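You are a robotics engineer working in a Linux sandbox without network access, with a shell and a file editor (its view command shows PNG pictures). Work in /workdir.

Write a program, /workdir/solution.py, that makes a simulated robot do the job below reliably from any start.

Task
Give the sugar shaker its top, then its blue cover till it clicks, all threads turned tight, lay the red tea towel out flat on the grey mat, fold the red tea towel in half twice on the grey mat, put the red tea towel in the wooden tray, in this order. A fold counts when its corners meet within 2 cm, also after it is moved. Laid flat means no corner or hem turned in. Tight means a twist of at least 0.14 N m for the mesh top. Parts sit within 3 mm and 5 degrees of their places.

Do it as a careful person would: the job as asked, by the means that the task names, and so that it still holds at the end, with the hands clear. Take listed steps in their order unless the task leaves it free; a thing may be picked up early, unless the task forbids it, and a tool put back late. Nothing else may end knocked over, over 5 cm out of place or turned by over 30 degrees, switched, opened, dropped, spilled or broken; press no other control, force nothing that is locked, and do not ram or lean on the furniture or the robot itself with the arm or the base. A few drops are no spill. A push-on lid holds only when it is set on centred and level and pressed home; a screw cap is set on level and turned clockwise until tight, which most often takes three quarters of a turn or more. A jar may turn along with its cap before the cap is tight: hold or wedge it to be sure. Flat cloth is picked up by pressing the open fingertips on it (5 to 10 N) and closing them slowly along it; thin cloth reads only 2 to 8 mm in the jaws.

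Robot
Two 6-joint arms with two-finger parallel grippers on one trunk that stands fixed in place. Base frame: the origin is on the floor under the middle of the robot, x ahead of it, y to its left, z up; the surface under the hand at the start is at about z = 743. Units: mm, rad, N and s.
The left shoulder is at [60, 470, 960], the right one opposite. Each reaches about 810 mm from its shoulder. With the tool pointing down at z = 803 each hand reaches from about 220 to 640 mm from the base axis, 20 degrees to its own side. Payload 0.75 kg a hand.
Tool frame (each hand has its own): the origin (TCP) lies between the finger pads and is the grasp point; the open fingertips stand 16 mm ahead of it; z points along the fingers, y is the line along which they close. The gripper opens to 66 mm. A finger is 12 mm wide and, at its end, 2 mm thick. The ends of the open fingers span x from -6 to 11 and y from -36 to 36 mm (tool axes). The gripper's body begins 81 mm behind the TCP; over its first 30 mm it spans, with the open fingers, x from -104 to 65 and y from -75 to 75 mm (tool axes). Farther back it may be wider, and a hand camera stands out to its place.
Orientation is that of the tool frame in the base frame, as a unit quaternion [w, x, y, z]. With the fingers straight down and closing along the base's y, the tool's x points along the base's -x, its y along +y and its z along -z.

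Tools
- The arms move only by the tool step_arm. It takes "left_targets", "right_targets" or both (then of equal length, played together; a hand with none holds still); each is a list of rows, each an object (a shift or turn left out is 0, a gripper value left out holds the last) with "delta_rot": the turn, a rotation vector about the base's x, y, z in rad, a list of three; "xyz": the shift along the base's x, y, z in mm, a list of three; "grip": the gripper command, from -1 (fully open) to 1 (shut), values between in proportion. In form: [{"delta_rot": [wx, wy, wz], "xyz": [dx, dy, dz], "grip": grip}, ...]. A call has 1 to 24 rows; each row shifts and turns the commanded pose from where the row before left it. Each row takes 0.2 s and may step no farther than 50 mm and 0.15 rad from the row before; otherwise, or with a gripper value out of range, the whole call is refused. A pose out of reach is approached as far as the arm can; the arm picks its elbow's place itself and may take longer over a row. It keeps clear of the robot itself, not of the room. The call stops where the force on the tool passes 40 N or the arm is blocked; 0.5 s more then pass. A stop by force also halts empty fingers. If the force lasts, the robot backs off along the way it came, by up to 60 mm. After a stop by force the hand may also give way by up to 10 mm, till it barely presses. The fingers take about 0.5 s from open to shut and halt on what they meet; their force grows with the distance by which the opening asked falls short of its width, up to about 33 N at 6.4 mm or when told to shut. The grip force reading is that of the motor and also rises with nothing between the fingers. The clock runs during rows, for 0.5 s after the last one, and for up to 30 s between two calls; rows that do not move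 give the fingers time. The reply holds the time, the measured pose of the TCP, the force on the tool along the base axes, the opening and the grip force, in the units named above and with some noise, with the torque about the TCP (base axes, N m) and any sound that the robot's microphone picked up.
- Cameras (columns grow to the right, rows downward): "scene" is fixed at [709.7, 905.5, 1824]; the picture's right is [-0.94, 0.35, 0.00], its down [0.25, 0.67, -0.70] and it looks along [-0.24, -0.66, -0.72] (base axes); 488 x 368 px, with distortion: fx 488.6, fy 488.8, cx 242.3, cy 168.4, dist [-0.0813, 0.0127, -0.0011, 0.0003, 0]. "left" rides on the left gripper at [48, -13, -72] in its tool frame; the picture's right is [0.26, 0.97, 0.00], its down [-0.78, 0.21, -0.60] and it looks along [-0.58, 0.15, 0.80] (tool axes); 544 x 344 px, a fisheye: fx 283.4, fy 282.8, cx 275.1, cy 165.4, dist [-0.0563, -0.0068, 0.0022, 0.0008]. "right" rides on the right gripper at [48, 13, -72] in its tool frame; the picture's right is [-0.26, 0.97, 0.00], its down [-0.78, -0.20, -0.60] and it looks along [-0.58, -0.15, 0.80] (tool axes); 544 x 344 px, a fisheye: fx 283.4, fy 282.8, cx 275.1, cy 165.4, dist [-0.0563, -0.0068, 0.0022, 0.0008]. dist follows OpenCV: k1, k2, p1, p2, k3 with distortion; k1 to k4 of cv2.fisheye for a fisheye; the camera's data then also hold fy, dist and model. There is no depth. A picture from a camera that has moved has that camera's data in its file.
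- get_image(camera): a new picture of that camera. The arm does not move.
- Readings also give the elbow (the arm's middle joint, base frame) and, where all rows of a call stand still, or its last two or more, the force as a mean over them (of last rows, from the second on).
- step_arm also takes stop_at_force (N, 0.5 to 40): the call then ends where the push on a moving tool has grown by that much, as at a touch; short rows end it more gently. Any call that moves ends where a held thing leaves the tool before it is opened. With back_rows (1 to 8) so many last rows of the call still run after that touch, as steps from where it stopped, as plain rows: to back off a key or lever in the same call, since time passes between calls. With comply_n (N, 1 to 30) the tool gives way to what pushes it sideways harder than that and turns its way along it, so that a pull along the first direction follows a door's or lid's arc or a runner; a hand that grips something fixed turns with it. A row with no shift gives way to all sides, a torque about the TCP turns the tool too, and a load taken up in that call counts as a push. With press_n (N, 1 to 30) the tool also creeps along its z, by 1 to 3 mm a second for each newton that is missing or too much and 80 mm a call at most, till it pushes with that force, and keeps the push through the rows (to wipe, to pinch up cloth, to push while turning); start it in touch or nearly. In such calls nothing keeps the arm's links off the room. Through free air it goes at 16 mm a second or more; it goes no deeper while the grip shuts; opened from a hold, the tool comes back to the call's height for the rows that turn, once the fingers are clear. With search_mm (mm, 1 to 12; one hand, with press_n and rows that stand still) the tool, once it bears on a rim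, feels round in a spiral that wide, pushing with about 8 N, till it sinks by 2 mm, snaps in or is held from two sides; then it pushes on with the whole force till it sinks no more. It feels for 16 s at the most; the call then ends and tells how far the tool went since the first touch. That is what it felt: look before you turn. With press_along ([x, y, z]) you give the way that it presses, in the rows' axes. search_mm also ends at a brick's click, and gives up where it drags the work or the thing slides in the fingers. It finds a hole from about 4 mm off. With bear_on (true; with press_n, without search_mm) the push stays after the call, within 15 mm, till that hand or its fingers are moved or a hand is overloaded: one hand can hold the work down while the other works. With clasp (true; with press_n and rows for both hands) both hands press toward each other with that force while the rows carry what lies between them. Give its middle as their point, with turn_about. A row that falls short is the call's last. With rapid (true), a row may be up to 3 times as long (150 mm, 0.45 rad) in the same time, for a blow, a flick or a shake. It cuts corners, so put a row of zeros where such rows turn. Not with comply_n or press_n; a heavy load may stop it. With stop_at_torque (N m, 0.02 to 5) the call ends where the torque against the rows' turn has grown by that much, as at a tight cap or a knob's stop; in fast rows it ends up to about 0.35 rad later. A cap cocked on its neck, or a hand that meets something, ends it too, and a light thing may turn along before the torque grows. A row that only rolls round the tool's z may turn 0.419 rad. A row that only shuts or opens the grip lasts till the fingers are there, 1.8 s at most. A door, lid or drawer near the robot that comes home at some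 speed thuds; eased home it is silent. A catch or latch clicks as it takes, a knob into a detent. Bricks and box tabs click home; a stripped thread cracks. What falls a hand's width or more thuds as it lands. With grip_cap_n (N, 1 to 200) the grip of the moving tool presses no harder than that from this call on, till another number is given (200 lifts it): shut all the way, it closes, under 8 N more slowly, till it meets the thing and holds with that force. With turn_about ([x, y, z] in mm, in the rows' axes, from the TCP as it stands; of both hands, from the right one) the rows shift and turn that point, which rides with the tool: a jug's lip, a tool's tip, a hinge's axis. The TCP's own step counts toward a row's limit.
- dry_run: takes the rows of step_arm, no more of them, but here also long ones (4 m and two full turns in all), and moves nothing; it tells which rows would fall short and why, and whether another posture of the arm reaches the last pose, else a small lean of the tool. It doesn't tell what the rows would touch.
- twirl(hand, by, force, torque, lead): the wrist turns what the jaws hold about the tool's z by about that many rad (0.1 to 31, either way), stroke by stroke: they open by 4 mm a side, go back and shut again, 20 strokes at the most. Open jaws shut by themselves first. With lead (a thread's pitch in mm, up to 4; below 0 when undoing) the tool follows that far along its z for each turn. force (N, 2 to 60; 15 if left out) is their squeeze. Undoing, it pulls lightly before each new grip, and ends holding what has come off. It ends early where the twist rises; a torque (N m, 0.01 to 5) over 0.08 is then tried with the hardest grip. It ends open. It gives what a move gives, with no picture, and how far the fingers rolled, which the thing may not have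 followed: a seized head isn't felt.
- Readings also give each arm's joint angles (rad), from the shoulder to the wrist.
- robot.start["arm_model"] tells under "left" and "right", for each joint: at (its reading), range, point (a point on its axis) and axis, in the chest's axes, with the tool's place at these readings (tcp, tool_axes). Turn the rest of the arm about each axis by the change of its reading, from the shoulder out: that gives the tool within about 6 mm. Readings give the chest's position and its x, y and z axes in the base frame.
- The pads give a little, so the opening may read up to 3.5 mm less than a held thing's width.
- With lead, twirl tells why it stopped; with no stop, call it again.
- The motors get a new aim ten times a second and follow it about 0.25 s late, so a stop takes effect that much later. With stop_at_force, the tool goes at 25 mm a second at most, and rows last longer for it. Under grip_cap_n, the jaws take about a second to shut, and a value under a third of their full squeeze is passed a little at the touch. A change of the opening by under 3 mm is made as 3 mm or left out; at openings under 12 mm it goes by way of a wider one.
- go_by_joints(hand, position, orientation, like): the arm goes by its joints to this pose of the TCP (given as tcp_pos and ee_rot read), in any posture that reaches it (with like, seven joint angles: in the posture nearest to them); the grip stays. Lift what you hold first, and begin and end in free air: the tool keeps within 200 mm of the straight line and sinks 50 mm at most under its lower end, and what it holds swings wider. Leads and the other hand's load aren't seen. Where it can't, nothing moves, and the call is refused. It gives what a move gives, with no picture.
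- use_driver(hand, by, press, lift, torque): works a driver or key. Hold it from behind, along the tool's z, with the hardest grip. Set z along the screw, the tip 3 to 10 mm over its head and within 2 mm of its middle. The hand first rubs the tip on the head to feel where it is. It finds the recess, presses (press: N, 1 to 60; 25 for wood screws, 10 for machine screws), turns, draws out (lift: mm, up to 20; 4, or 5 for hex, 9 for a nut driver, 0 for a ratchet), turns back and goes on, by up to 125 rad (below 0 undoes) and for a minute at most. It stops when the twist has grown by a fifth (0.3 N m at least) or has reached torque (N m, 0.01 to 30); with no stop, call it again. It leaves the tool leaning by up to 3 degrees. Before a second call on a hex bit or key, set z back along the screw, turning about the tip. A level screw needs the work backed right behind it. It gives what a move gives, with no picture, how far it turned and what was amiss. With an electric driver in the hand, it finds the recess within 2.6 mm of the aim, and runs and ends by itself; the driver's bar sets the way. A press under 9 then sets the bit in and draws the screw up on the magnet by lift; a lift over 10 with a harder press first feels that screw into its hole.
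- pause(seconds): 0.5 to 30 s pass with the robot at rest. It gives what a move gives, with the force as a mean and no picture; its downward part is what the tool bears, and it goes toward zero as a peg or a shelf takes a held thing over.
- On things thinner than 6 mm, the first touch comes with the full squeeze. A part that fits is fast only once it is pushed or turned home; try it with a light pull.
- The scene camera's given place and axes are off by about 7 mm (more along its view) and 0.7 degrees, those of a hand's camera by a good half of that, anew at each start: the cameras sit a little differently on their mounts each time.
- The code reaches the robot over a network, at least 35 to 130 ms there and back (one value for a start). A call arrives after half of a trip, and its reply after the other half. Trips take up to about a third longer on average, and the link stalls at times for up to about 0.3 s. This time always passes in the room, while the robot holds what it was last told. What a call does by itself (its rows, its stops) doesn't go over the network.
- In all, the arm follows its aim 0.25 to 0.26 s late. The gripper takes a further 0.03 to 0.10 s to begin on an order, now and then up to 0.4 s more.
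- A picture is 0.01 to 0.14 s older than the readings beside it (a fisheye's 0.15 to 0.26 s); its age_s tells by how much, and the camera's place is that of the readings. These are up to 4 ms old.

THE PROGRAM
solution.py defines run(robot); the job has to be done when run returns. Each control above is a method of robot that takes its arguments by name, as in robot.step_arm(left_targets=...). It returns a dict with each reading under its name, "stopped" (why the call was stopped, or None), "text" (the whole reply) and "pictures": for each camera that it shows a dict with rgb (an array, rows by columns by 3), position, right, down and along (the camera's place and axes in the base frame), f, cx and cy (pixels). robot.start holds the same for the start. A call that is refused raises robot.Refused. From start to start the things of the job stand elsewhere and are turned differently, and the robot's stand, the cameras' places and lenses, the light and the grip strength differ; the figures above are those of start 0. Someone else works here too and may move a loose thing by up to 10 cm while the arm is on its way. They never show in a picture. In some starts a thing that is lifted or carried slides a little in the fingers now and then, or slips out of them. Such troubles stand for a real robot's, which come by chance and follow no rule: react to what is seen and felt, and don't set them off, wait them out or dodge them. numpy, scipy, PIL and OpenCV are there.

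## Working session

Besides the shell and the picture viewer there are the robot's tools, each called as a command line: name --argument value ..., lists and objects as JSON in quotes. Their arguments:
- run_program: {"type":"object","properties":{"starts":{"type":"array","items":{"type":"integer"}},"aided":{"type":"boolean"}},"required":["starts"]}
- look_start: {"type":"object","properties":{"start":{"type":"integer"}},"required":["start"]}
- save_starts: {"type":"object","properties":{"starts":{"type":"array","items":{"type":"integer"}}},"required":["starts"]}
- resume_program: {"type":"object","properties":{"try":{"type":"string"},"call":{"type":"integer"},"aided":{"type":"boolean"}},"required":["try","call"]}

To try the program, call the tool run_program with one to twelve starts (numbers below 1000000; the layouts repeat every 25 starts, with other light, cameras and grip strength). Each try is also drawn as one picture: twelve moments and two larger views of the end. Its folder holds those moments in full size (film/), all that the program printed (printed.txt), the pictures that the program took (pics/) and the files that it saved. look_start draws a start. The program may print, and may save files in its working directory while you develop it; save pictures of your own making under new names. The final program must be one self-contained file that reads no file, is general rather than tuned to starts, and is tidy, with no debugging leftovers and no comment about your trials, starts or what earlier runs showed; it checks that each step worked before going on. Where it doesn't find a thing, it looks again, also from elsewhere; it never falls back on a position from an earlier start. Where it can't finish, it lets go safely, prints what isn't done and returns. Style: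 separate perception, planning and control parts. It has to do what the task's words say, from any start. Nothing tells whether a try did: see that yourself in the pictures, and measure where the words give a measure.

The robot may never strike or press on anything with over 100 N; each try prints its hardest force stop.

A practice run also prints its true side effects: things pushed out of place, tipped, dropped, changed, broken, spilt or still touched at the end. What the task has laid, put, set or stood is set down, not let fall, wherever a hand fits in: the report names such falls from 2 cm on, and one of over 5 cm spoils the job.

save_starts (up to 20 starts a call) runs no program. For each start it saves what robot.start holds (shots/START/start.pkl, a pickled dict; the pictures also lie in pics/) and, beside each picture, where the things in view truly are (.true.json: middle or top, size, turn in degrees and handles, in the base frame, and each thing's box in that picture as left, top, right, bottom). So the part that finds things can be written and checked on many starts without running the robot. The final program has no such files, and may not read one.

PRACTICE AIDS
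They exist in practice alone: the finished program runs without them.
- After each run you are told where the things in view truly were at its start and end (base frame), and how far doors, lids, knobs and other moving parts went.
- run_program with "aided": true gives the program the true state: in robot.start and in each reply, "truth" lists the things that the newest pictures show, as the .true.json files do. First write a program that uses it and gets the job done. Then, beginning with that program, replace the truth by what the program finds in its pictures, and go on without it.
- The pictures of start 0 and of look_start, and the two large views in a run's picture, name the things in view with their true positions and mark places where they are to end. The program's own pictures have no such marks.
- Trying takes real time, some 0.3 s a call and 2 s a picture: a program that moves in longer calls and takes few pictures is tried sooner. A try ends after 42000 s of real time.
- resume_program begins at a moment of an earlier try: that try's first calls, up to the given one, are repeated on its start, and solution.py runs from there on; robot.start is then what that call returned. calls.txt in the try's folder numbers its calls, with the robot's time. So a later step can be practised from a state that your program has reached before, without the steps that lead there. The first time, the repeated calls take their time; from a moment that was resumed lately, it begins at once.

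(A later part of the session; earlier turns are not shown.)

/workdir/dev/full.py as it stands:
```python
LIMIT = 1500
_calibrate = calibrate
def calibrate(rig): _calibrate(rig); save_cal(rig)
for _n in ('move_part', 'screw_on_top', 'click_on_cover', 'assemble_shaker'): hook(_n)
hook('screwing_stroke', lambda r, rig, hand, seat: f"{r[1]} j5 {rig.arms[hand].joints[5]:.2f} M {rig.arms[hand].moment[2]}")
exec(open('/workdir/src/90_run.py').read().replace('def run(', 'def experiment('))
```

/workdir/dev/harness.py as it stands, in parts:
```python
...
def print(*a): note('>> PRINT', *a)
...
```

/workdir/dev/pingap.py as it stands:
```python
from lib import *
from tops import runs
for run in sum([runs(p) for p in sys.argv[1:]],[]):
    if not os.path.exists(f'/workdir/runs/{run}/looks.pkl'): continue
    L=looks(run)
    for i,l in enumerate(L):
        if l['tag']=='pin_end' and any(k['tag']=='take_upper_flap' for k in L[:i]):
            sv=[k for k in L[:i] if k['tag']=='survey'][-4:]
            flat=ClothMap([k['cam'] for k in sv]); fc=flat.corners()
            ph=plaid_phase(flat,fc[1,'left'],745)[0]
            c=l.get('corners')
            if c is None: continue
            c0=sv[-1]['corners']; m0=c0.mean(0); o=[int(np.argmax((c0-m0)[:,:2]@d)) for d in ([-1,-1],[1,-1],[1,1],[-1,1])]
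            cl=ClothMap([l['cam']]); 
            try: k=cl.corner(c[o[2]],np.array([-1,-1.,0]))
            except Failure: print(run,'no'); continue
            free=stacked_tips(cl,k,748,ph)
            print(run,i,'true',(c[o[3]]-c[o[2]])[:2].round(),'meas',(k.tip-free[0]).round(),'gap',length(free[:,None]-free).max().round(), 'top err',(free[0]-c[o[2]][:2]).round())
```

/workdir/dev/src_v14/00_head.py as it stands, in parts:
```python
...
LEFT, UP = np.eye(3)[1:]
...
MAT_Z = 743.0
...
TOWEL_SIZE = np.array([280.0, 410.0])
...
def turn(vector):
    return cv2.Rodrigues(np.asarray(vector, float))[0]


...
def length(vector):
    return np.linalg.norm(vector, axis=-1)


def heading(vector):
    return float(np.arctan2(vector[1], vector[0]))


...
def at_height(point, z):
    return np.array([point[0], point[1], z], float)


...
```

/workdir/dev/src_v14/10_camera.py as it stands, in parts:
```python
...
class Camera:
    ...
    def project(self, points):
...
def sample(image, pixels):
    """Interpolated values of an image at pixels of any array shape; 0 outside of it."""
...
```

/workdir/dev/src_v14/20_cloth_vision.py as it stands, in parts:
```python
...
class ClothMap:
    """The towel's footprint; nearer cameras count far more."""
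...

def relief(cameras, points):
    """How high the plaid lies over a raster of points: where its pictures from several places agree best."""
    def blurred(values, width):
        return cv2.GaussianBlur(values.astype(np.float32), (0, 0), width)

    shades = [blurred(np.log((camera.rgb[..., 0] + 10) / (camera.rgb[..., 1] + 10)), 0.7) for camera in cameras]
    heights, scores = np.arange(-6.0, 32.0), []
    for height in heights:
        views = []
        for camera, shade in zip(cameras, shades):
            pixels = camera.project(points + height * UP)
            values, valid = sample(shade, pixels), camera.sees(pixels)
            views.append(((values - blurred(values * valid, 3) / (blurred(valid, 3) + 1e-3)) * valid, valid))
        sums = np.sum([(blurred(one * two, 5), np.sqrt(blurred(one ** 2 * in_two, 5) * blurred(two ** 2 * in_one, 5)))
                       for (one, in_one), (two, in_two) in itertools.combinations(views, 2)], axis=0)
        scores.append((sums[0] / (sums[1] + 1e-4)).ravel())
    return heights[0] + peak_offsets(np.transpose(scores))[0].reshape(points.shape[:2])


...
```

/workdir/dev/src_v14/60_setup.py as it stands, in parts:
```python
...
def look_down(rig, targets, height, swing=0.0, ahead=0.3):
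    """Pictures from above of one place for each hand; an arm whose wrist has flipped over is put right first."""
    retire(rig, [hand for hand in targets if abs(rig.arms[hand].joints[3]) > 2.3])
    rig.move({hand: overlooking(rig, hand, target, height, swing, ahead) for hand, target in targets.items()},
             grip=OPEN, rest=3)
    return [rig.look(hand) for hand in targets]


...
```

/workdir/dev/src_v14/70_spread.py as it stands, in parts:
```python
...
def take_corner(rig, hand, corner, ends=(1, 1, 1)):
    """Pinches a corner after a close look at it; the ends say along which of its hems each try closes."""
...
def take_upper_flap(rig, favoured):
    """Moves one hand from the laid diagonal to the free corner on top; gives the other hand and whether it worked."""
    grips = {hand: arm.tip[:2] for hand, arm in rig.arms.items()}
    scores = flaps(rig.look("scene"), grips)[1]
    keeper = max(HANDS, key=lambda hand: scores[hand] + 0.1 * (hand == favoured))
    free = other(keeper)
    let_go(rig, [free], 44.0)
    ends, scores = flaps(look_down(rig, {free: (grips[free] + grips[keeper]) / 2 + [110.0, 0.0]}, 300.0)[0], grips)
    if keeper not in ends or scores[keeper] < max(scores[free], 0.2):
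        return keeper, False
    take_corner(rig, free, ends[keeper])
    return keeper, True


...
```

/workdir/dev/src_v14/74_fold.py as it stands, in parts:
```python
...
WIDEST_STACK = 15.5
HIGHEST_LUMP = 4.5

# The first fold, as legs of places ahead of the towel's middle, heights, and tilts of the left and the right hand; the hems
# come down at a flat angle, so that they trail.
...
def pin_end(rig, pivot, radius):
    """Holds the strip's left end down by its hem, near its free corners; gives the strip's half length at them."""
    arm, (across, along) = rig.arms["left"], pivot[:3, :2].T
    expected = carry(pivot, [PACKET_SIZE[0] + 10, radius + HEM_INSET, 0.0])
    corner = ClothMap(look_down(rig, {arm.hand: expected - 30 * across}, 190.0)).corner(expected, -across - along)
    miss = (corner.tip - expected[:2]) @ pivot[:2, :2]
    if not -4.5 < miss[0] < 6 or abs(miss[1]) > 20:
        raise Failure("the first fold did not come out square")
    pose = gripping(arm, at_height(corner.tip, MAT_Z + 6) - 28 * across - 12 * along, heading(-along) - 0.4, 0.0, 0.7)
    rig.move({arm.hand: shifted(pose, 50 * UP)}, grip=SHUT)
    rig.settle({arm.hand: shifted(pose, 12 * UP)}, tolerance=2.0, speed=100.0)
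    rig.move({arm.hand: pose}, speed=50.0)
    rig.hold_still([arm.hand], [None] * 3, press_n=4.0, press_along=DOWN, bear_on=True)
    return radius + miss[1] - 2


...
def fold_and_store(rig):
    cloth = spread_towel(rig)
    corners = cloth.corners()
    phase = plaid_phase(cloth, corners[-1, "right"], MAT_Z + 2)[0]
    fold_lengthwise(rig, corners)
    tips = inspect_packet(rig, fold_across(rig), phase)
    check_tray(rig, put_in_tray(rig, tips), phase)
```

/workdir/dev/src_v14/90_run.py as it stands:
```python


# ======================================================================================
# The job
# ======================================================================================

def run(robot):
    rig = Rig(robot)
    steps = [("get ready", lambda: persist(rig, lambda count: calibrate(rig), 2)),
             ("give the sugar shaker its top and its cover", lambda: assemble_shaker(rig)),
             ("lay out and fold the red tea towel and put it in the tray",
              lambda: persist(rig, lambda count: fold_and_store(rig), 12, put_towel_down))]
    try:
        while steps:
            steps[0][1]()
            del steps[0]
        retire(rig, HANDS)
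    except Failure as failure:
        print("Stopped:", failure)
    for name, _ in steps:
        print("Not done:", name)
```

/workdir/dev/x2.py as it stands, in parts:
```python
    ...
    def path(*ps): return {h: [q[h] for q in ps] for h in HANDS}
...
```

```bash
cd /workdir && python3 - <<'EOF'
import sys; sys.path.insert(0,'dev'); from ed import sub
sub('src/20_cloth_vision.py','''def relief(cameras, points):''','''def crease_across(camera, corner):
    """How clearly a dark line runs across a corner of two layers, as where the upper one's tip is tucked under."""
    axes = turn((heading(corner.inward) - np.pi / 4) * UP)[:, :2].T
    points = at_height(corner.tip, MAT_Z + 3) + np.mgrid[-1:31:0.5, -1:31:0.5].transpose(1, 2, 0) @ axes
    shade = cv2.GaussianBlur(np.log(sample(camera.rgb, camera.project(points))[..., 0] + 10), (0, 0), 1.5)
    return cv2.filter2D(cv2.Sobel(shade, -1, 1, 1), -1, np.eye(13)[::-1].copy())[12:-12, 12:-12].max()


def relief(cameras, points):''')
sub('src/74_fold.py','''    corner = ClothMap(look_down(rig, {arm.hand: expected - 30 * across}, 190.0)).corner(expected, -across - along)
    miss = (corner.tip - expected[:2]) @ pivot[:2, :2]
    if not -4.5 < miss[0] < 6 or abs(miss[1]) > 20:
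''','''    cameras = look_down(rig, {arm.hand: expected - 30 * across}, 190.0)
    corner = ClothMap(cameras).corner(expected, -across - along)
    miss = (corner.tip - expected[:2]) @ pivot[:2, :2]
    if not -4.5 < miss[0] < 6 or abs(miss[1]) > 20 or crease_across(cameras[0], corner) > FAINTEST_CREASE:
''')
sub('src/74_fold.py','''HIGHEST_LUMP = 4.5
''','''HIGHEST_LUMP = 4.5
FAINTEST_CREASE = 0.26
''')
sub('src/90_run.py','fold_and_store(rig), 12,','fold_and_store(rig), 16,')
EOF
cd dev; sed -i "s/print(run,i,'true'/print(run,i,round(crease_across(l['cam'],k),2),'true'/" pingap.py; timeout 500 python3 pingap.py '085*' '084*' | sort -k3 -n | tail -6; grep -n STOP ../runs/085_start229/log.txt | cut -c1-400
```

```text
085_start228 98 0.14 true [-3.  0.] meas [-0.  1.] gap 2.0 top err [-2. -3.]
085_start232 74 0.14 true [0. 0.] meas [ 3. -2.] gap 6.0 top err [-3.  1.]
084_start221 38 0.16 true [-3.  1.] meas [-2. -0.] gap 6.0 top err [-0. -1.]
084_start218 70 0.26 true [-2.  4.] meas [2. 3.] gap 9.0 top err [-3. -0.]
085_start263 34 0.39 true [12. 18.] meas [-1. -0.] gap 4.0 top err [12. 17.]
084_start222 52 0.85 true [ 4. 14.] meas [2. 2.] gap 3.0 top err [ 0. 11.]
98:[106 158s]    . step_arm  [24, 24] 5.6s l p[289.6, 115.7, 1062.2] F[-3.0, -3.3, -4.2] M[-0.25, -0.12, 0.14] w1.6 g31.7 r p[289.9, -160.3, 1064.6] F[-5.1, 3.4, -4.0] M[0.26, -0.15, -0.02] w2.2 g26.2 stops so far: 1, the hardest at 40 N stopped in row 5 (left hand): the force on the tool passed its limit at 40 N (the readings are from after the stop); the commanded pose is now the measured one ST
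101:[109 164s]    . step_arm  [5, 5] 4.7s l p[536.8, 113.6, 778.7] F[-3.7, -0.6, -0.4] M[-0.13, -0.05, -0.01] w1.6 g31.7 r p[537.4, -159.2, 776.3] F[-4.1, 1.1, -1.2] M[0.15, -0.05, 0.02] w2.2 g26.6 stops so far: 2, the hardest at 40 N stopped in row 5 (right hand): the arm was blocked; the commanded pose is now the measured one STOP:stopped in row 5 (right hand): the arm was blocked; the commanded
105:[113 169s]    . step_arm  [1, 1] 2.2s l p[541.3, 123.7, 759.6] F[9.4, -9.1, -0.7] M[0.28, -0.05, -0.03] w11.8 g0.0 r p[547.7, -172.8, 766.6] F[7.5, 7.1, -0.7] M[-0.25, 0.05, -0.03] w12.5 g0.0 stops so far: 3, the hardest at 40 N stopped in row 1 (right hand): the arm was blocked; the commanded pose is now the measured one STOP:stopped in row 1 (right hand): the arm was blocked; the commanded p
```

```bash
cd /workdir && cat src/60_setup.py src/65_shaker.py
```

```text
# ======================================================================================
# Planning: getting ready
# ======================================================================================

TRAVEL_Z = 960.0


def rest_pose(hand):
    return tool_pose([340.0, SIDE[hand] * 600.0, 1020.0], SIDE[hand] * 0.3)


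def viewing_pose(rig, hand, eye, target, azimuth):
    """The tool pose that puts its camera at the eye, aimed at the target, with the fingers toward the azimuth."""
    along = unit(np.asarray(target, float) - eye)
    right = unit(np.cross(level_direction(azimuth), along))
    camera = frame(eye, np.array([right, np.cross(along, right), along]).T)
    return camera @ inverse(rig.calibration.seats[hand])


def facing(hand, tip, lean, inward=np.pi / 2):
    """A pose in which the hand points from its own side toward the other hand's."""
    return tip_pose(tip, tool_pose(np.zeros(3), -SIDE[hand] * inward, lean))


def nearest_hand(rig, point):
    return min(HANDS, key=lambda hand: rig.arms[hand].distance(point))


def overlooking(rig, hand, target, height, swing=0.0, ahead=0.3):
    """A pose for a picture of a place on the table; the camera aims past it by a share of its height."""
    arm = rig.arms[hand]
    azimuth = arm.bearing(target) + swing
    target = at_height(target, MAT_Z)
    for setback in (0.35, 0.6, 0.9, 1.3):
        eye = target + height * (UP - setback * level_direction(azimuth))
        pose = viewing_pose(rig, hand, eye, target + ahead * height * level_direction(azimuth), azimuth)
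        if arm.reaches(pose):
            break
    return pose


def look_down(rig, targets, height, swing=0.0, ahead=0.3):
    """Pictures from above of one place for each hand; an arm whose wrist has flipped over is put right first."""
    retire(rig, [hand for hand in targets if abs(rig.arms[hand].joints[3]) > 2.3])
    rig.move({hand: overlooking(rig, hand, target, height, swing, ahead) for hand, target in targets.items()},
             grip=OPEN, rest=3)
    return [rig.look(hand) for hand in targets]


def look_twice(rig, hand, target, height):
    """Two pictures of one place that make up for what the fingers hide."""
    return [look_down(rig, {hand: target}, height, swing, ahead)[0] for swing, ahead in ((-0.4, 0.1), (0.4, 0.4))]


def rise(rig, hands, z=TRAVEL_Z - 40):
    """Lifts hands to a height, drawing them back where the reach asks, and unwinds their wrists."""
    lifts = {}
    for hand in hands:
        arm = rig.arms[hand]
        lift = shifted(arm.pose, UP * max(z - arm.position[2], 0))
        while arm.chain.solve(lift, arm.joints)[1] > 0.5 and arm.distance(lift[:3, 3]) > 500:
            lift = shifted(lift, -15 * level_direction(arm.bearing(lift[:3, 3])))
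        lifts[hand] = lift
    if any(pose_gap(lifts[hand], rig.arms[hand].pose)[0] > 5 for hand in hands):
        rig.move(lifts, speed=200.0)
    for hand in hands:
        if abs(rig.arms[hand].joints[5]) > 1.6 and abs(rig.arms[hand].joints[3]) < 0.8:
            rig.roll(hand, -rig.arms[hand].joints[5])


def retire(rig, hands):
    """Lifts hands and takes them out to their sides, in the usual posture."""
    hands = [hand for hand in hands if pose_gap(rig.arms[hand].pose, rest_pose(hand))[0] > 25]
    if hands:
        rise(rig, hands)
        rig.move({hand: rest_pose(hand) for hand in hands}, speed=240.0)
    for hand in hands:
        if abs(rig.arms[hand].joints[3]) > 1.5 or pose_gap(rig.arms[hand].pose, rest_pose(hand))[1] > 0.3:
            rig.untangle(hand, rest_pose(hand))


def calibrate(rig):
    """Finds the mat and calibrates the arms and cameras on it."""
    calibration = rig.calibration
    retire(rig, HANDS)
    shots = [rig.shot("scene")]
    calibration.mat = find_mat([shots[0][1]])
    if calibration.mat is None:
        rig.move({hand: tool_pose([330.0, SIDE[hand] * 260.0, 1080.0], -SIDE[hand] * 1.1) for hand in HANDS}, rest=2)
        calibration.mat = find_mat([rig.shot(hand)[1] for hand in HANDS])
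    if calibration.mat is None:
        raise Failure("the grey mat was not found")
    centre = at_height(calibration.mat, MAT_Z)
    stations = [(0, 330, 330, 0.0), (-170, 290, 250, 0.5), (-220, 170, 330, 0.0), (-150, 170, 210, -0.5),
                (-70, 210, 320, -0.6), (-40, 240, 200, 0.0), (20, 300, 250, 0.4)]
    for x, y, z, twist in stations:
        goals = {}
        for hand in HANDS:
            eye = centre + [x, SIDE[hand] * (y + 20), z]
            target = centre + [0.2 * x, 0.2 * SIDE[hand] * y, 0]
            goals[hand] = viewing_pose(rig, hand, eye, target, heading(target - eye) + SIDE[hand] * twist)
        rig.move(goals, speed=240.0, rest=3)
        shots += [rig.shot(hand) for hand in HANDS]
    agreeing = np.array(calibration.fit(shots))
    if min(np.median(agreeing[1::2]), np.median(agreeing[2::2])) < 20:
        raise Failure("the hand cameras could not be calibrated on the mat")


# ======================================================================================
# Planning: finding and moving the shaker's parts
# ======================================================================================

def carrying_height(part):
    """Low, yet so high that a part that slips falls clear of the fingers and is not dragged over."""
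    return max(30.0, part.grip_depth + 15) * UP


def foot_at(rig, part, point):
    """The place of the part's foot when it stands at this point of the table or the mat."""
    local = carry(inverse(mat_frame(rig.calibration.mat)), at_height(point, 0))
    return at_height(point, part.level + (MAT_Z if np.all(np.abs(local[:2]) < MAT_SIZE / 2 + 10) else TABLE_Z))


def search_targets(rig, parts, hints):
    """Where to look for a part: the hints, what the scene camera suggests, then the rest of the table."""
    yield from hints
    retire(rig, HANDS)
    scene = rig.look("scene")
    for pair in zip(*(spot_part([scene], part, TABLE_AREA)[:2] for part in (TOP if parts[0] is CAN else parts[0], parts[0]))):
        yield from pair
    for x, y in itertools.product((660.0, 420.0), (-300.0, 300.0, -100.0, 100.0, -500.0, 500.0)):
        yield np.array([x, y, TABLE_Z])


def find_part(rig, parts, hints):
    """Looks for one of the parts; gives which it is and the place of its foot."""
    searched = []
    for target in search_targets(rig, parts, hints):
        if any(length((target - done)[:2]) < 90 for done in searched):
            continue
        for _ in range(2):
            hand = nearest_hand(rig, target)
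            if rig.arms[hand].distance(target) > 830:
                break
            searched.append(target)
            retire(rig, [other(hand)])
            rise(rig, [hand], 890.0)
            match = match_parts([look_down(rig, {hand: target}, 270.0, swing)[0] for swing in (-0.25, 0.25)], parts, target)
            if match is None:
                break
            part, target, sure = match
            if sure:
                return part, foot_at(rig, part, target)
    raise Failure(f"the {parts[0].name} was not found")


def measure_part(cameras, part, foot, spread=(4, 4, 1.5)):
    pose, score = fit_part(cameras, part, foot, spread)
    if score < GOOD_FIT:
        raise Failure(f"the {part.name} is not where it was")
    return pose


def grasp_pose(part, foot, axes):
    """The fingers on both sides of a part, their ends its grip depth below its top."""
    axes = axes[:3, :3]
    pad, lowest = axes @ [min(5.0, 0.5 + 15 * abs(axes[2, 0])), 0.0, 9.0], (axes @ [10.0, 0.0, 15.5])[2]
    return frame(at_height(foot - pad, foot[2] + part.height - part.grip_depth - lowest), axes)


def holds_part(arm):
    return 50.0 < arm.opening < 58.0


def seat_in_hand(rig, hand, part, seat):
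    """The place of a held part's foot in the tool's frame, measured anew, and its tilt."""
    if not holds_part(rig.arms[hand]):
        raise Failure(f"the {part.name} slipped out of the fingers")
    camera, tool = rig.look(hand, hide_arms=False), rig.arms[hand].pose
    pose = measure_part([camera], part, carry(tool, seat), (4, 4, 5, 0.04, 0.04))
    return carry(inverse(tool), pose[:3, 3]), np.arccos(pose[2, 2])


def close_on_part(rig, hand, part, foot, axes):
    """Centres the open fingers on the part between them and shuts them; gives its foot in the tool's frame."""
    arm = rig.arms[hand]
    foot = at_height(measure_part([rig.look(hand)], part, foot)[:3, 3], foot[2])
    if pose_gap(arm.pose, grasp_pose(part, foot, axes))[0] > 2.0:
        rig.settle({hand: grasp_pose(part, foot, axes)}, tolerance=2.0, speed=50.0)
    seat = carry(inverse(arm.pose), foot) * [1, 0, 1]
    rig.hold_still([hand], [SHUT, None])
    if not holds_part(arm):
        raise Failure(f"the fingers missed the {part.name}")
    return seat


def grip_part(rig, hand, part, foot, axes, roll=0.0):
    """Takes hold of a part after close looks; gives the place of its foot in the tool's frame."""
    back = -axes[:3, 2]
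    clear = part.grip_depth / back[2]
    rig.move({hand: shifted(grasp_pose(part, foot, axes), (clear + 70) * back)}, grip=OPEN, speed=240.0)
    if roll:
        rig.roll(hand, roll)
        axes = axes[:3, :3] @ turn(roll * UP)
    rig.move({hand: shifted(grasp_pose(part, foot, axes), (clear + 14) * back)}, speed=120.0, rest=3)
    foot = at_height(measure_part([rig.look(hand)], part, foot)[:3, 3], foot[2])
    pose = grasp_pose(part, foot, axes)
    if rig.settle({hand: shifted(pose, (clear + 8) * back)}, speed=60.0) < 7:
        rig.move({hand: pose}, speed=60.0, rest=2)
    if pose_gap(rig.arms[hand].pose, pose)[0] > 7:
        raise Failure(f"the fingers did not get round the {part.name}")
    return close_on_part(rig, hand, part, foot, axes)


def holding(axes, seat, foot):
    """The pose with these axes that brings a held part's foot to a place."""
    return frame(foot - axes[:3, :3] @ seat, axes[:3, :3])


def carry_part(rig, hand, part, route, **options):
    rig.move({hand: route}, **options)
    if not holds_part(rig.arms[hand]):
        raise Failure(f"the {part.name} slipped out of the fingers")


def release_part(rig, hand, part):
    arm = rig.arms[hand]
    rig.hold_still([hand], [OPEN])
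    back = -arm.pose[:3, 2]
    rig.move({hand: shifted(arm.pose, (part.grip_depth / back[2] + 20) * back)}, speed=100.0, rest=2)


def set_down(rig, hand, part, seat, foot):
    axes = rig.arms[hand].pose
    rig.move({hand: holding(axes, seat, foot + 8 * UP)}, speed=80.0, rest=1)
    rig.move({hand: holding(axes, seat, foot - 1.5 * UP)}, speed=40.0, rest=2)
    release_part(rig, hand, part)


def carrying_route(rig, arm, part, foot, goal):
    """Three places, round what lies beside the mat, and the tool's axes at them, with the least lean that reaches them all."""
    near, far = sorted((foot, goal), key=lambda place: place[0])
    mat = rig.calibration.mat
    corner = np.array([min(far[0], mat[0] + 160), mat[1] + SIDE[arm.hand] * 205, max(near[2], far[2])])
    if (far[1] - corner[1]) * (near[1] - corner[1]) > 0:
        corner = (near + far) / 2
    for lean in np.arange(0.0, 1.15, 0.05):
        ends = [arm.bearing(near) + SIDE[arm.hand] * 0.7 * (lean > 0.5), arm.bearing(far)]
        route = [(place, tool_pose(np.zeros(3), azimuth, lean))
                 for place, azimuth in zip((near, corner, far), np.linspace(*ends, 3))]
        if all(arm.reaches(shifted(grasp_pose(part, *station), z * UP)) for station in route for z in (0, 45)):
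            return route if near is foot else route[::-1]
    raise Failure(f"the {part.name} is out of reach")


def move_part(rig, part, foot, goal):
    """Carries a part low over the table and sets it down."""
    hand = nearest_hand(rig, max((foot, goal), key=lambda place: abs(place[1])))
    arm = rig.arms[hand]
    retire(rig, [other(hand)])
    rise(rig, [hand], 890.0)
    first, *route = carrying_route(rig, arm, part, foot, goal)
    seat = grip_part(rig, hand, part, *first)
    carry_part(rig, hand, part, shifted(arm.pose, carrying_height(part)), speed=100.0)
    carry_part(rig, hand, part, [holding(axes, seat, place + carrying_height(part)) for place, axes in route], speed=150.0, rest=3)
    set_down(rig, hand, part, seat_in_hand(rig, hand, part, seat)[0], goal)


def put_back(rig):
    """Lowers what a hand still holds onto whatever is under it, lets go and lifts the hands."""
    for arm in sorted(rig.arms.values(), key=lambda arm: (holds_part(arm), -arm.pose[2, 2])):
        if holds_part(arm) and not holds_part(rig.arms[other(arm.hand)]):
            for _ in range(3):
                before = arm.position[2]
                rig.hold_still([arm.hand], [None] * 12, press_n=5.0, press_along=[0.0, 0.0, -1.0])
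                if before - arm.position[2] < 4:
                    break
            rig.move({arm.hand: arm.pose})
        if arm.opening < FULL_OPENING - 3:
            rig.hold_still([arm.hand], [OPEN])
        if arm.position[2] < 890:
            rig.move({arm.hand: shifted(arm.pose, -60 * arm.pose[:3, 2])}, speed=100.0)
    rise(rig, HANDS, 900.0)


def stand_up(rig, cover, angle):
    """Stands the fallen shaker on the mat, or lays it there if the hand cannot get behind it; gives the place."""
    middle = cover - 38 * level_direction(angle)
    arm = rig.arms[nearest_hand(rig, middle)]
    hand, goal = arm.hand, staging_place(rig, arm.hand)
    start = tool_pose(middle, angle, -0.45)
    route = [tool_pose(goal + 53 * UP, arm.bearing(goal) - SIDE[hand] * swing, lean)
             for swing, lean in ((0.0, 0.0), (0.95, 0.2), (0.95, np.pi / 2 - 0.45))]
    if not all(arm.reaches(shifted(start, shift)) for shift in (np.zeros(3), -75 * start[:3, 2])):
        azimuth = min(angle, angle + np.pi, key=lambda azimuth: abs(wrap(azimuth - arm.bearing(middle))))
        start = arm.leaned(middle - 8 * UP, tool_pose(middle, azimuth))
        route = [tip_pose(goal + 20 * UP, turn((arm.bearing(goal) + 0.6 - azimuth) * UP) @ start[:3, :3])]
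    retire(rig, [other(hand)])
    rig.move({hand: [arm.leaned(middle + 110 * UP, axes) for axes in (upright(arm, middle), start)]}, grip=OPEN)
    rig.settle({hand: shifted(start, -55 * start[:3, 2])}, speed=100.0)
    rig.move({hand: start}, speed=60.0, rest=1)
    rig.hold_still([hand], [SHUT, None])
    for poses in (shifted(arm.pose, 45 * UP), [shifted(pose, 30 * UP) for pose in route], shifted(route[-1], 5 * UP)):
        carry_part(rig, hand, CAN, poses, speed=100.0)
    put_back(rig)
    return goal


def rescue_shaker(rig):
    """Lets go, and stands the covered shaker up again if it has fallen over near a hand."""
    put_back(rig)
    for target in [arm.position for arm in rig.arms.values() if abs(arm.position[1]) < 560]:
        for _ in range(5):
            cameras = look_twice(rig, nearest_hand(rig, target), target, 270.0)
            fallen = None if match_parts(cameras, [COVER_ON_TOP], target) else spot_fallen_shaker(cameras)
            if fallen is None:
                break
            target = stand_up(rig, *fallen)


def persist(rig, step, tries, recover=put_back):
    """Runs a step, which is told how many tries have failed, until it works; a picture that defies measuring fails it too."""
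    for count in range(tries):
        try:
            return step(count)
        except (Failure, ValueError, cv2.error) as failure:
            print("Setback:", failure)
            with contextlib.suppress(Failure):
                recover(rig)
            if count == tries - 1:
                raise Failure(failure) from failure


def fetch_part(rig, parts, goal, hints=()):
    """Finds one of the parts and stands it at the goal; gives which it is, its foot and where it was found."""
    found, hints = [], list(hints)

    def step(count):
        if count:
            hints[:0] = [arm.position for arm in rig.arms.values() if abs(arm.position[1]) < 560] + found[-1:]
        part, foot = find_part(rig, parts, hints)
        found.append(foot)
        if length((foot - goal)[:2]) > 12:
            move_part(rig, part, foot, foot_at(rig, part, goal))
            foot = foot_at(rig, part, goal)
        return part, foot, found[0]

    return persist(rig, step, 5, rescue_shaker if COVER_ON_TOP in parts else put_back)


# ======================================================================================
# Planning: assembling the shaker
# ======================================================================================

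WOUND_BACK = -2.75
TIGHT_TORQUE = 0.3
SCREWING_LIFT = 48.0
DRIFT_PER_NEWTON = 0.38


def work_place(rig):
    """A place on the mat that both hands reach from straight above."""
    return np.array([rig.calibration.mat[0] - MAT_SIZE[0] / 2 + 55, 0.0, MAT_Z])


def staging_place(rig, hand):
    mat = rig.calibration.mat
    return np.array([work_place(rig)[0] + 50, np.clip(SIDE[hand] * 150, mat[1] - 195, mat[1] + 195), MAT_Z])


def upright(arm, point):
    return tool_pose(np.zeros(3), arm.bearing(point))


def swung(arm, point):
    """The tool's axes after the whole arm has swung to a point, which leaves the wrist's roll as it is."""
    return turn((arm.bearing(point) - arm.bearing(arm.position)) * UP) @ arm.pose[:3, :3]


def return_part(rig, hand, part, seat, foot):
    """Takes a part that is held over the shaker back to where it stood."""
    arm = rig.arms[hand]
    if holds_part(arm):
        high = MAT_Z + COVER_ON_TOP.level + 40
        places = at_height(carry(arm.pose, seat), high), at_height(foot, high), foot + carrying_height(part)
        rig.move({hand: [holding(swung(arm, place), seat, place) for place in places]}, speed=150.0)


def set_on(rig, hand, part, foot, base, base_foot, roll=0.0):
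    """Takes a part from straight above and sets it centred on the base part; gives its foot in the tool's frame."""
    arm = rig.arms[hand]
    seat = grip_part(rig, hand, part, foot, upright(arm, foot), roll)
    axes, mouth = swung(arm, base_foot), base_foot + base.height * UP
    sideways = axes[:3, 1] * np.sign(axes[:3, 1] @ (foot - mouth))
    try:
        carry_part(rig, hand, part, holding(axes, seat, at_height(foot, mouth[2] + 30)), speed=150.0)
        cameras = []
        for side in (1, -1):
            carry_part(rig, hand, part, holding(axes, seat, mouth + 35 * UP + 68 * side * sideways - 8 * axes[:3, 0]),
                       speed=150.0, rest=3)
            cameras.append(rig.look(hand))
            cameras[-1].mask(carry(arm.pose, seat) + [32 * level_direction(angle) + z * UP for angle in np.arange(0, 6.2, 0.4)
                                                      for z in (-3, part.height + 3)])
        mouth = measure_part(cameras, base, base_foot, (8, 8, 1.5))[:3, 3] + base.height * UP
        carry_part(rig, hand, part, holding(axes, seat, mouth + 25 * UP), speed=120.0, rest=3)
        seat, tilt = seat_in_hand(rig, hand, part, seat)
        if tilt > 0.14 or length(seat[:2]) > 5:
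            raise Failure(f"the {part.name} slid in the fingers")
    except Failure:
        return_part(rig, hand, part, seat, foot)
        raise
    rig.settle({hand: holding(axes, seat, mouth + 8 * UP)}, tolerance=1.0, speed=60.0)
    rig.move({hand: holding(axes, seat, mouth - 4 * UP)}, speed=30.0)
    return seat


def steady_can(rig, helper, axis):
    """Takes the lifted can from the side; gives the poses by which the hand can leave again."""
    grip = frame(at_height(axis, MAT_Z + SCREWING_LIFT + 36), facing(helper, np.zeros(3), 1.5)[:3, :3])
    grip = shifted(grip, -4 * grip[:3, 2])
    ready = shifted(grip, -85 * grip[:3, 2])
    away = shifted(ready, [0, SIDE[helper] * 60, 110])
    rig.move({helper: [away, ready]}, grip=OPEN, speed=240.0)
    rig.settle({helper: shifted(grip, -50 * grip[:3, 2])}, tolerance=2.0, speed=100.0)
    rig.move({helper: grip}, speed=80.0)
    rig.hold_still([helper], [SHUT, None])
    return [ready, away]


def screwing_stroke(rig, hand, seat):
    """Takes a new hold of the top and turns it; gives its foot in the tool's frame and whether it is tight."""
    arm = rig.arms[hand]
    foot, place = carry(arm.pose, seat), arm.position
    rig.hold_still([hand], [OPEN])
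    rig.roll(hand, WOUND_BACK - arm.joints[5])
    rig.move({hand: frame(place, arm.pose[:3, :3])}, speed=50.0, rest=2)
    foot = measure_part([rig.look(hand, hide_arms=False)], TOP, foot, (3, 3, 5, 0.04, 0.04))[:3, 3]
    rig.settle({hand: grasp_pose(TOP, foot, upright(arm, foot)[:3, :3] @ turn(WOUND_BACK * UP))}, tolerance=2.0, speed=50.0)
    seat = carry(inverse(arm.pose), foot) * [1, 0, 1]
    rig.hold_still([hand], [SHUT, None])
    if not holds_part(arm):
        raise Failure("the fingers missed the mesh top")
    rig.roll(hand, -2 * WOUND_BACK, 0.15, stop_at_torque=TIGHT_TORQUE / 2)
    for _ in range(40):
        if arm.moment[2] > TIGHT_TORQUE or arm.joints[5] > -WOUND_BACK - 0.1:
            break
        rig.roll(hand, 0.03)
    return seat, arm.moment[2] > TIGHT_TORQUE


def screw_on_top(rig, base, foot, hints):
    """Starts the top on the standing can, lifts both, and turns it tight while the other hand holds the can."""
    hand, helper = "right", "left"
    arm, staging = rig.arms[hand], staging_place(rig, hand)
    if base is CAN:
        seat = set_on(rig, hand, TOP, fetch_part(rig, [TOP], staging, hints)[1], CAN, foot, WOUND_BACK)
    else:
        retire(rig, [helper])
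        seat = grip_part(rig, hand, TOP, foot, upright(arm, foot), WOUND_BACK)
    rig.hold_still([hand], [None] * 3, press_n=6.0)
    rig.roll(hand, -2 * WOUND_BACK, 0.25, press_n=6.0)
    carry_part(rig, hand, TOP, shifted(arm.pose, SCREWING_LIFT * UP), speed=80.0, rest=2)
    way_out = steady_can(rig, helper, carry(arm.pose, seat))
    caught, tight = holds_part(rig.arms[helper]), False
    for _ in range(3 * caught):
        seat, tight = screwing_stroke(rig, hand, seat)
        if tight:
            break
    rig.hold_still([helper], [OPEN])
    rig.move({helper: way_out})
    if not caught:
        return_part(rig, hand, TOP, seat, staging)
    if not tight:
        raise Failure("the mesh top did not screw tight")
    foot = foot_at(rig, TOP_ON_CAN, foot)
    set_down(rig, hand, TOP, seat_in_hand(rig, hand, TOP, seat)[0], foot)
    pose = measure_part([rig.look(hand)], TOP, foot, (4, 4, 5, 0.04, 0.04))
    if pose[2, 3] > foot[2] + 4.5:
        raise Failure("the mesh top does not sit down on the can")
    return foot_at(rig, TOP_ON_CAN, pose[:3, 3])


def press_till_click(rig, hand, foot):
    """Presses the cover's middle with two fingertips, harder and harder, till it is heard to click."""
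    arm, face = rig.arms[hand], foot + COVER.height * UP
    axes, outward = upright(arm, face), level_direction(arm.bearing(face))
    rig.settle({hand: tip_pose(face + 12 * UP, axes)}, grip=grip_for(30.0), speed=80.0)
    rig.move({hand: tip_pose(face - UP, axes)}, speed=40.0)
    for force in (10.0, 15.0, 20.0, 25.0, 30.0):
        rows = [{"xyz": (-DRIFT_PER_NEWTON * 5.0 / 2 * outward).tolist()}] * 2 + [{"xyz": [0.0, 0.0, 0.0]}] * 3
        rig.send({hand: rows}, press_n=force)
        if rig.clicked:
            break
    rig.move({hand: arm.pose})
    rig.move({hand: shifted(arm.pose, 25 * UP)}, speed=80.0)
    rig.hold_still([hand], [OPEN])


def click_on_cover(rig, base, foot):
    hand = "left"
    arm = rig.arms[hand]
    if base is TOP_ON_CAN:
        cover = fetch_part(rig, [COVER], staging_place(rig, hand))[1]
        rig.clicked = False
        seat = set_on(rig, hand, COVER, cover, TOP, foot)
    else:
        retire(rig, [other(hand)])
        rig.clicked = False
        seat = grip_part(rig, hand, COVER_ON_TOP, foot, upright(arm, foot), 1.2)
    rig.hold_still([hand], [None] * 4, press_n=8.0)
    foot = foot_at(rig, COVER_ON_TOP, carry(arm.pose, seat))
    rig.move({hand: arm.pose})
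    release_part(rig, hand, COVER)
    if not rig.clicked:
        foot = measure_part([rig.look(hand)], COVER, foot + UP, (4, 4, 5, 0.04, 0.04))[:3, 3]
        press_till_click(rig, hand, foot)
    if not rig.clicked:
        raise Failure("the blue cover did not click")
    return foot_at(rig, COVER_ON_TOP, foot)


def assemble_shaker(rig):
    """Assembles the shaker on the mat and stands it where its can was found."""
    place = work_place(rig)
    _, can, home = fetch_part(rig, [CAN], place)

    def shaker(parts, foot, count):
        """Its uppermost part and that part's foot; after a setback it is looked for and brought back."""
        return fetch_part(rig, parts, place, [place])[:2] if count else (parts[0], foot)

    try:
        top = persist(rig, lambda count: screw_on_top(rig, *shaker([CAN, TOP_ON_CAN], can, count),
                                                      [staging_place(rig, "right")] * (count > 0) + [home]), 6)
        persist(rig, lambda count: click_on_cover(rig, *shaker([TOP_ON_CAN, COVER_ON_TOP], top, count)), 6)
    finally:
        fetch_part(rig, [COVER_ON_TOP, TOP_ON_CAN, CAN], home, [place])
```

```bash
cd /workdir && sed -n 60,125p runs/085_start229/log.txt | cut -c1-330 | grep -v "\. step_arm  \[[0-9]\]"
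```

```text
[72 103s] look 13 left sightings can [657, -384, 781] y-100 t0 | top [618, -460, 750] y-96 t0 | cover [580, 264, 746] y-94 t0 | towel own [[405, -17, 1318], [395, -27, 1098], [333, 1, 847], [398, 74, 943]] top 1318.0 open 0.09
[73 106s]    . step_arm  [12, 12] 6.5s l p[402.5, 225.0, 899.4] F[6.9, -1.6, -2.8] M[-0.02, 0.09, -0.14] w65.9 g0.1 r p[380.5, -12.6, 1315.6] F[5.8, 7.6, 6.3] M[-0.1, 0.14, 0.02] w1.3 g32.3 
[74 106s] look 14 left sightings can [657, -384, 781] y-100 t0 | top [618, -460, 750] y-96 t0 | cover [580, 264, 746] y-94 t0 | towel own [[392, -19, 1323], [375, -42, 1101], [351, 11, 839], [441, 74, 937]] top 1323.0 open 0.09
[75 109s]    . step_arm  [12, 12] 6.8s l p[373.9, 243.7, 897.2] F[4.6, -1.2, -3.3] M[-0.16, 0.04, -0.04] w65.9 g0.1 r p[374.7, -2.0, 1310.6] F[-1.9, -10.8, -7.7] M[0.12, -0.01, 0.2] w1.0 g32.6 
[76 109s] look 15 left sightings can [657, -384, 781] y-100 t0 | top [618, -460, 750] y-96 t0 | cover [580, 264, 746] y-94 t0 | towel own [[382, -11, 1332], [420, 45, 1075], [408, -19, 832], [323, -34, 942]] top 1332.0 open 0.11
[77 112s]    . step_arm  [11, 11] 6.4s l p[344.1, 207.8, 896.7] F[6.9, -2.2, -3.2] M[-0.05, 0.03, -0.19] w65.9 g0.1 r p[389.0, -16.4, 1313.9] F[-0.4, 0.5, -0.6] M[0.12, -0.03, -0.08] w1.3 g32.1 
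[78 114s]    . step_arm  [7, 7] 4.8s l p[346.1, 188.9, 896.7] F[-5.3, 2.3, 0.5] M[-0.08, 0.0, -0.12] w65.9 g0.1 r p[387.2, -15.3, 1314.8] F[5.9, 6.3, 4.2] M[-0.17, 0.05, 0.05] w1.3 g32.2 
[79 114s] look 16 left sightings can [657, -384, 781] y-100 t0 | top [618, -460, 750] y-96 t0 | cover [580, 264, 746] y-94 t0 | towel own [[401, -18, 1320], [370, 60, 1075], [417, 6, 834], [348, -38, 941]] top 1320.0 open 0.11
[80 116s]    . step_arm  [10, 10] 6.6s l p[452.2, 183.1, 888.8] F[-6.2, 1.8, 0.8] M[0.02, -0.14, 0.15] w65.9 g0.1 r p[386.2, -16.2, 1316.7] F[4.7, 4.5, 2.1] M[-0.02, -0.03, -0.02] w1.3 g32.1 
[81 116s] look 17 left sightings can [657, -384, 781] y-100 t0 | top [618, -460, 750] y-96 t0 | cover [580, 264, 746] y-94 t0 | towel own [[400, -19, 1322], [369, 59, 1076], [416, 5, 836], [346, -38, 943]] top 1322.0 open 0.11
[85 123s]    . pause {'seconds': 0.5} [] 2.7s l p[416.1, -0.8, 859.7] F[-6.5, 4.7, 2.8] M[-0.11, 0.07, -0.09] w1.6 g32.2 r p[386.3, -16.2, 1316.7] F[5.1, 5.3, 2.2] M[-0.02, -0.05, 0.02] w1.3 g32.3 
[86 123s] look 18 scene truth can [657, -384, 781] y-100 t0 | top [618, -460, 750] y-96 t0 | cover [580, 264, 746] y-94 t0 | towel own [[400, -19, 1323], [374, 52, 1074], [417, -5, 835], [334, -32, 942]] top 1323.0 open 0.1
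[86 123s] >> < catch_lowest_corner span 473 l:w1.6 tip[410 -15 856] c2@24 r:w1.3 tip[ 390    0 1309] c0@25
[87 127s]    . step_arm  [18, 18] 12.5s l p[396.4, 176.4, 1120.2] F[-1.7, 1.9, -3.5] M[-0.1, -0.07, -0.03] w1.6 g32.7 r p[389.7, -179.1, 1126.0] F[-5.1, -3.2, -5.3] M[0.06, -0.13, -0.01] w1.3 g31.8 
[88 130s]    . step_arm  [10, 10] 7.7s l p[600.7, 223.7, 1024.2] F[-3.2, 1.2, -0.3] M[0.1, 0.13, 0.0] w1.6 g32.5 r p[598.7, -223.5, 1031.5] F[-5.5, -2.0, -0.9] M[-0.13, 0.2, 0.02] w1.3 g32.1 
[89 134s]    . step_arm  [18, 18] 12.0s l p[281.6, 221.0, 777.7] F[4.0, -5.2, -3.3] M[0.11, 0.05, -0.07] w1.6 g31.9 r p[281.5, -219.6, 776.9] F[4.4, 5.7, -2.8] M[-0.14, 0.12, 0.0] w1.3 g31.9 
[90 134s] look 19 scene take_upper_flap can [657, -384, 781] y-100 t0 | top [618, -460, 750] y-96 t0 | cover [580, 264, 746] y-94 t0 | towel own [[285, -239, 781], [408, -100, 745], [283, 242, 774], [461, 86, 744]] top 794.0 open 0.44
[90 134s] >> < flaps {'left': 0.35, 'right': 0.0}
[94 140s] look 20 right take_upper_flap can [657, -384, 781] y-100 t0 | top [618, -460, 750] y-96 t0 | cover [580, 264, 746] y-94 t0 | towel own [[249, -238, 749], [407, -101, 745], [283, 242, 774], [460, 86, 744]] top 793.0 open 0.47
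[94 140s] >> < flaps {'left': 0.48, 'right': 0.02}
[96 142s] look 21 right take_corner can [657, -384, 781] y-100 t0 | top [618, -460, 750] y-96 t0 | cover [580, 264, 746] y-94 t0 | towel own [[249, -238, 749], [407, -101, 745], [283, 242, 774], [460, 86, 744]] top 793.0 open 0.47
[100 147s]    . step_arm {'press_n': 7.0, 'press_along': [0.0, 0.0, -1.0]} [3] 3.3s r p[418.9, -25.0, 762.0] F[-8.2, -10.1, 7.7] M[-0.17, 0.2, 0.08] w43.8 g0.0 
[101 150s]    . step_arm {'press_n': 7.0, 'press_along': [0.0, 0.0, -1.0]} [12] 10.1s r p[414.3, -7.3, 762.0] F[-7.1, -12.4, 10.0] M[0.08, -0.01, -0.01] w2.6 g6.4 
[103 152s]    . pause {'seconds': 0.5} [] 3.4s l p[281.6, 220.8, 777.8] F[4.1, -3.5, -3.1] M[0.1, 0.07, -0.02] w1.6 g32.2 r p[413.6, -6.2, 761.9] F[4.0, -0.2, 12.3] M[-0.24, 0.2, 0.04] w2.2 g26.1 
[104 152s] look 22 scene truth can [657, -384, 781] y-100 t0 | top [618, -460, 750] y-96 t0 | cover [580, 264, 746] y-94 t0 | towel own [[266, -232, 743], [414, -78, 744], [283, 242, 774], [459, 94, 744]] top 793.0 open 0.46
[104 152s] >> < pinch True aim [array([412, -31, 745])] lean [0.0] l:w1.6 tip[279 224 762] c2@20 r:w2.2 tip[408 -11 745] c1@68
[105 156s]    . step_arm  [14, 14] 12.5s l p[376.9, 118.9, 1066.1] F[-6.8, -12.1, -5.2] M[-0.53, -0.1, 0.2] w1.9 g31.7 r p[374.5, -162.9, 1072.7] F[-8.6, 15.3, -6.2] M[0.44, -0.22, -0.03] w2.6 g27.1 
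[106 158s]    . step_arm  [24, 24] 5.6s l p[289.6, 115.7, 1062.2] F[-3.0, -3.3, -4.2] M[-0.25, -0.12, 0.14] w1.6 g31.7 r p[289.9, -160.3, 1064.6] F[-5.1, 3.4, -4.0] M[0.26, -0.15, -0.02] w2.2 g26.2 stops so far: 1, the hardest at 40 N stopped in row 5 (left hand): the force on the tool passed its limit at 40 N (the readings are 
[107 161s]    . step_arm  [14, 14] 11.8s l p[538.7, 116.8, 772.1] F[-10.6, -8.1, 1.5] M[-0.4, -0.04, 0.21] w1.6 g32.1 r p[544.2, -164.9, 774.0] F[-11.3, 9.6, 0.9] M[0.49, -0.09, -0.06] w2.6 g26.6 stops so far: 1, the hardest at 40 N 
[108 162s]    . step_arm  [5, 5] 4.7s l p[538.5, 119.2, 772.6] F[-11.6, -17.7, 0.5] M[-0.61, -0.11, 0.28] w1.9 g31.4 r p[543.4, -166.8, 775.4] F[9.3, 33.7, -1.3] M[0.41, 0.2, -0.1] w2.6 g26.9 stops so far: 1, the hardest at 40 N 
[109 164s]    . step_arm  [5, 5] 4.7s l p[536.8, 113.6, 778.7] F[-3.7, -0.6, -0.4] M[-0.13, -0.05, -0.01] w1.6 g31.7 r p[537.4, -159.2, 776.3] F[-4.1, 1.1, -1.2] M[0.15, -0.05, 0.02] w2.2 g26.6 stops so far: 2, the hardest at 40 N stopped in row 5 (right hand): the arm was blocked; the commanded pose is now the measured one STOP
[110 166s]    . step_arm  [6, 6] 5.4s l p[537.5, 115.2, 773.7] F[6.2, -20.6, -0.7] M[-0.12, 0.13, 0.12] w1.6 g32.2 r p[542.7, -166.1, 773.8] F[3.6, 19.2, 0.0] M[0.17, 0.15, -0.03] w2.6 g26.2 stops so far: 2, the hardest at 40 N 
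[111 167s]    . step_arm  [5, 5] 4.8s l p[538.1, 116.8, 777.3] F[-10.1, -16.3, -0.2] M[-0.53, -0.08, 0.24] w1.9 g31.8 r p[541.8, -168.0, 773.7] F[-6.3, 21.7, 0.4] M[0.64, -0.16, -0.08] w2.6 g26.5 stops so far: 2, the hardest at 40 N 
[112 169s]    . step_arm  [3, 3] 3.7s l p[540.4, 118.3, 768.3] F[-8.1, -26.3, 1.8] M[-0.44, 0.26, 0.26] w1.9 g31.7 r p[545.7, -168.3, 771.7] F[-14.4, 23.3, 2.0] M[0.72, 0.02, -0.09] w2.6 g26.6 stops so far: 2, the hardest at 40 N 
[113 169s]    . step_arm  [1, 1] 2.2s l p[541.3, 123.7, 759.6] F[9.4, -9.1, -0.7] M[0.28, -0.05, -0.03] w11.8 g0.0 r p[547.7, -172.8, 766.6] F[7.5, 7.1, -0.7] M[-0.25, 0.05, -0.03] w12.5 g0.0 stops so far: 3, the hardest at 40 N stopped in row 1 (right hand): the arm was blocked; the commanded pose is now the measured one STOP:s
[114 172s]    . step_arm {'press_n': 2.0, 'press_along': [0.0, 0.0, -1.0]} [10, 10] 9.0s l p[542.3, 117.1, 760.2] F[8.8, -5.1, 5.2] M[0.24, 0.15, -0.02] w47.7 g0.0 r p[545.5, -182.0, 762.0] F[8.5, 7.0, 6.9] M[-0.3, 0.06, -0.03] w48.0 g0.0 stops so far: 3, the hardest at 40 N 
[115 174s]    . step_arm  [5, 5] 4.1s l p[541.0, 117.2, 848.6] F[1.8, -1.9, -4.6] M[-0.03, -0.11, 0.01] w47.7 g0.1 r p[549.0, -185.9, 852.0] F[-2.1, -1.2, -4.4] M[0.1, -0.08, 0.0] w48.3 g0.0 stops so far: 3, the hardest at 40 N 
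[115 174s] >> < lay_by_hem 1
[116 174s]    . step_arm  [1, 1] 0.6s l p[544.4, 115.3, 867.8] F[-1.8, 1.5, -3.3] M[-0.1, -0.06, 0.01] w47.7 g0.0 r p[547.7, -186.7, 860.8] F[-1.3, 0.7, -4.9] M[0.12, -0.13, -0.02] w48.3 g0.0 stops so far: 3, the hardest at 40 N 
[118 181s]    . step_arm  [24, 24] 3.5s l p[505.9, 165.2, 872.5] F[7.9, -5.6, -1.5] M[0.07, -0.04, -0.04] w65.9 g0.1 r p[507.2, -241.8, 900.0] F[10.1, 5.3, -1.6] M[0.1, -0.13, 0.0] w65.9 g0.1 stops so far: 3, the hardest at 40 N 
[119 182s]    . step_arm  [1, 1] 0.7s l p[505.9, 165.2, 872.5] F[7.7, -5.6, -1.9] M[0.06, -0.06, -0.01] w65.9 g0.1 r p[507.2, -241.8, 900.0] F[10.3, 6.0, -1.1] M[0.07, -0.15, -0.01] w65.9 g0.1 stops so far: 3, the hardest at 40 N 
[120 182s] look 23 left survey can [657, -384, 781] y-100 t0 | top [618, -460, 750] y-96 t0 | cover [580, 264, 746] y-94 t0 | towel own [[324, -254, 744], [468, -234, 744], [559, 54, 744], [401, 110, 744]] top 781.0 open 0.66
[121 182s] look 24 right survey can [657, -384, 781] y-100 t0 | top [618, -460, 750] y-96 t0 | cover [580, 264, 746] y-94 t0 | towel own [[324, -254, 744], [468, -234, 744], [559, 54, 744], [401, 110, 744]] top 781.0 open 0.66
[122 184s]    . step_arm  [9, 9] 1.6s l p[279.0, 150.8, 898.9] F[5.7, -6.6, 0.1] M[0.1, 0.11, -0.02] w65.9 g0.0 r p[271.6, -227.5, 903.0] F[5.8, 5.6, -0.4] M[-0.09, 0.14, 0.02] w65.9 g0.0 stops so far: 3, the hardest at 40 N 
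[123 184s] look 25 left survey can [657, -384, 781] y-100 t0 | top [618, -460, 750] y-96 t0 | cover [580, 264, 746] y-94 t0 | towel own [[324, -254, 744], [468, -234, 744], [559, 54, 744], [401, 110, 744]] top 781.0 open 0.66
[124 184s] look 26 right survey can [657, -384, 781] y-100 t0 | top [618, -460, 750] y-96 t0 | cover [580, 264, 746] y-94 t0 | towel own [[324, -254, 744], [468, -234, 744], [559, 54, 744], [401, 110, 744]] top 781.0 open 0.66
[124 184s] >> < smooth_towel FAILED the towel did not open
[124 184s] >> PRINT Setback: the towel did not open
[127 189s]    . step_arm  [12] 2.0s l p[341.6, 600.0, 1022.7] F[-4.3, -1.3, -3.5] M[0.05, -0.11, -0.02] w65.9 g0.1 stops so far: 3, the hardest at 40 N 
[130 194s]    . step_arm  [11] 2.0s r p[344.7, -599.2, 1021.4] F[-6.1, 3.6, -3.2] M[-0.04, -0.15, 0.04] w65.9 g0.0 stops so far: 3, the hardest at 40 N 
```

```bash
cd /workdir && python3 - <<'EOF'
import re,glob,numpy as np
rows=[]
for f in sorted(glob.glob('runs/0[78][456]_*/log.txt')):
    prev=''
    for l in open(f):
        if '>>' not in l: continue
        if '< pinch True' in l and 'flaps' in prev:
            m=re.findall(r'tip\[ *(-?\d+) +(-?\d+) +(-?\d+)\] c(\d)@(\d+)',l)
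            if len(m)==2:
                a=np.array(m,float); rows.append((round(np.linalg.norm(a[0,:2]-a[1,:2])),f[5:17],a[:,3:].astype(int).tolist()))
        prev=l
rows.sort(); print(len(rows)); print(*rows[:14],sep='\n'); print(*rows[-5:],sep='\n'); print(np.percentile([r[0] for r in rows],[25,50,75]))
EOF
```

```text
73
(268, '085_start229', [[2, 20], [1, 68]])
(288, '084_start220', [[2, 19], [1, 21]])
(291, '084_start216', [[3, 24], [0, 20]])
(291, '085_start228', [[2, 19], [1, 20]])
(295, '076_start212', [[2, 54], [1, 22]])
(296, '084_start215', [[1, 29], [2, 21]])
(305, '084_start238', [[2, 25], [1, 20]])
(306, '085_start227', [[1, 24], [2, 20]])
(308, '076_start202', [[3, 26], [0, 22]])
(308, '084_start214', [[2, 19], [1, 21]])
(309, '084_start222', [[3, 24], [0, 22]])
(310, '076_start203', [[0, 19], [3, 19]])
(310, '076_start211', [[3, 36], [0, 19]])
(312, '076_start210', [[1, 27], [2, 21]])
(350, '076_start208', [[1, 17], [2, 21]])
(352, '085_start228', [[2, 20], [1, 20]])
(352, '085_start230', [[1, 24], [2, 18]])
(353, '076_start202', [[1, 40], [2, 22]])
(454, '076_start209', [[2, 286], [3, 53]])
[319. 334. 339.]
```

```bash
cd /workdir && python3 - <<'EOF'
import sys; sys.path.insert(0,'dev'); from ed import sub
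sub('src/70_spread.py','''    take_corner(rig, free, ends[keeper])
    return keeper, True''','''    take_corner(rig, free, ends[keeper])
    return keeper, TOWEL_SIZE[0] < length(rig.arms[keeper].tip - rig.arms[free].tip) < TOWEL_SIZE[1]''')
EOF
sed -i 's/^LIMIT = 1500/LIMIT = 2000/' dev/full.py; dev/build.sh hooks hooks2 full
```

```text
UNDEFINED run experiment
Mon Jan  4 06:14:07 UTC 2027
```

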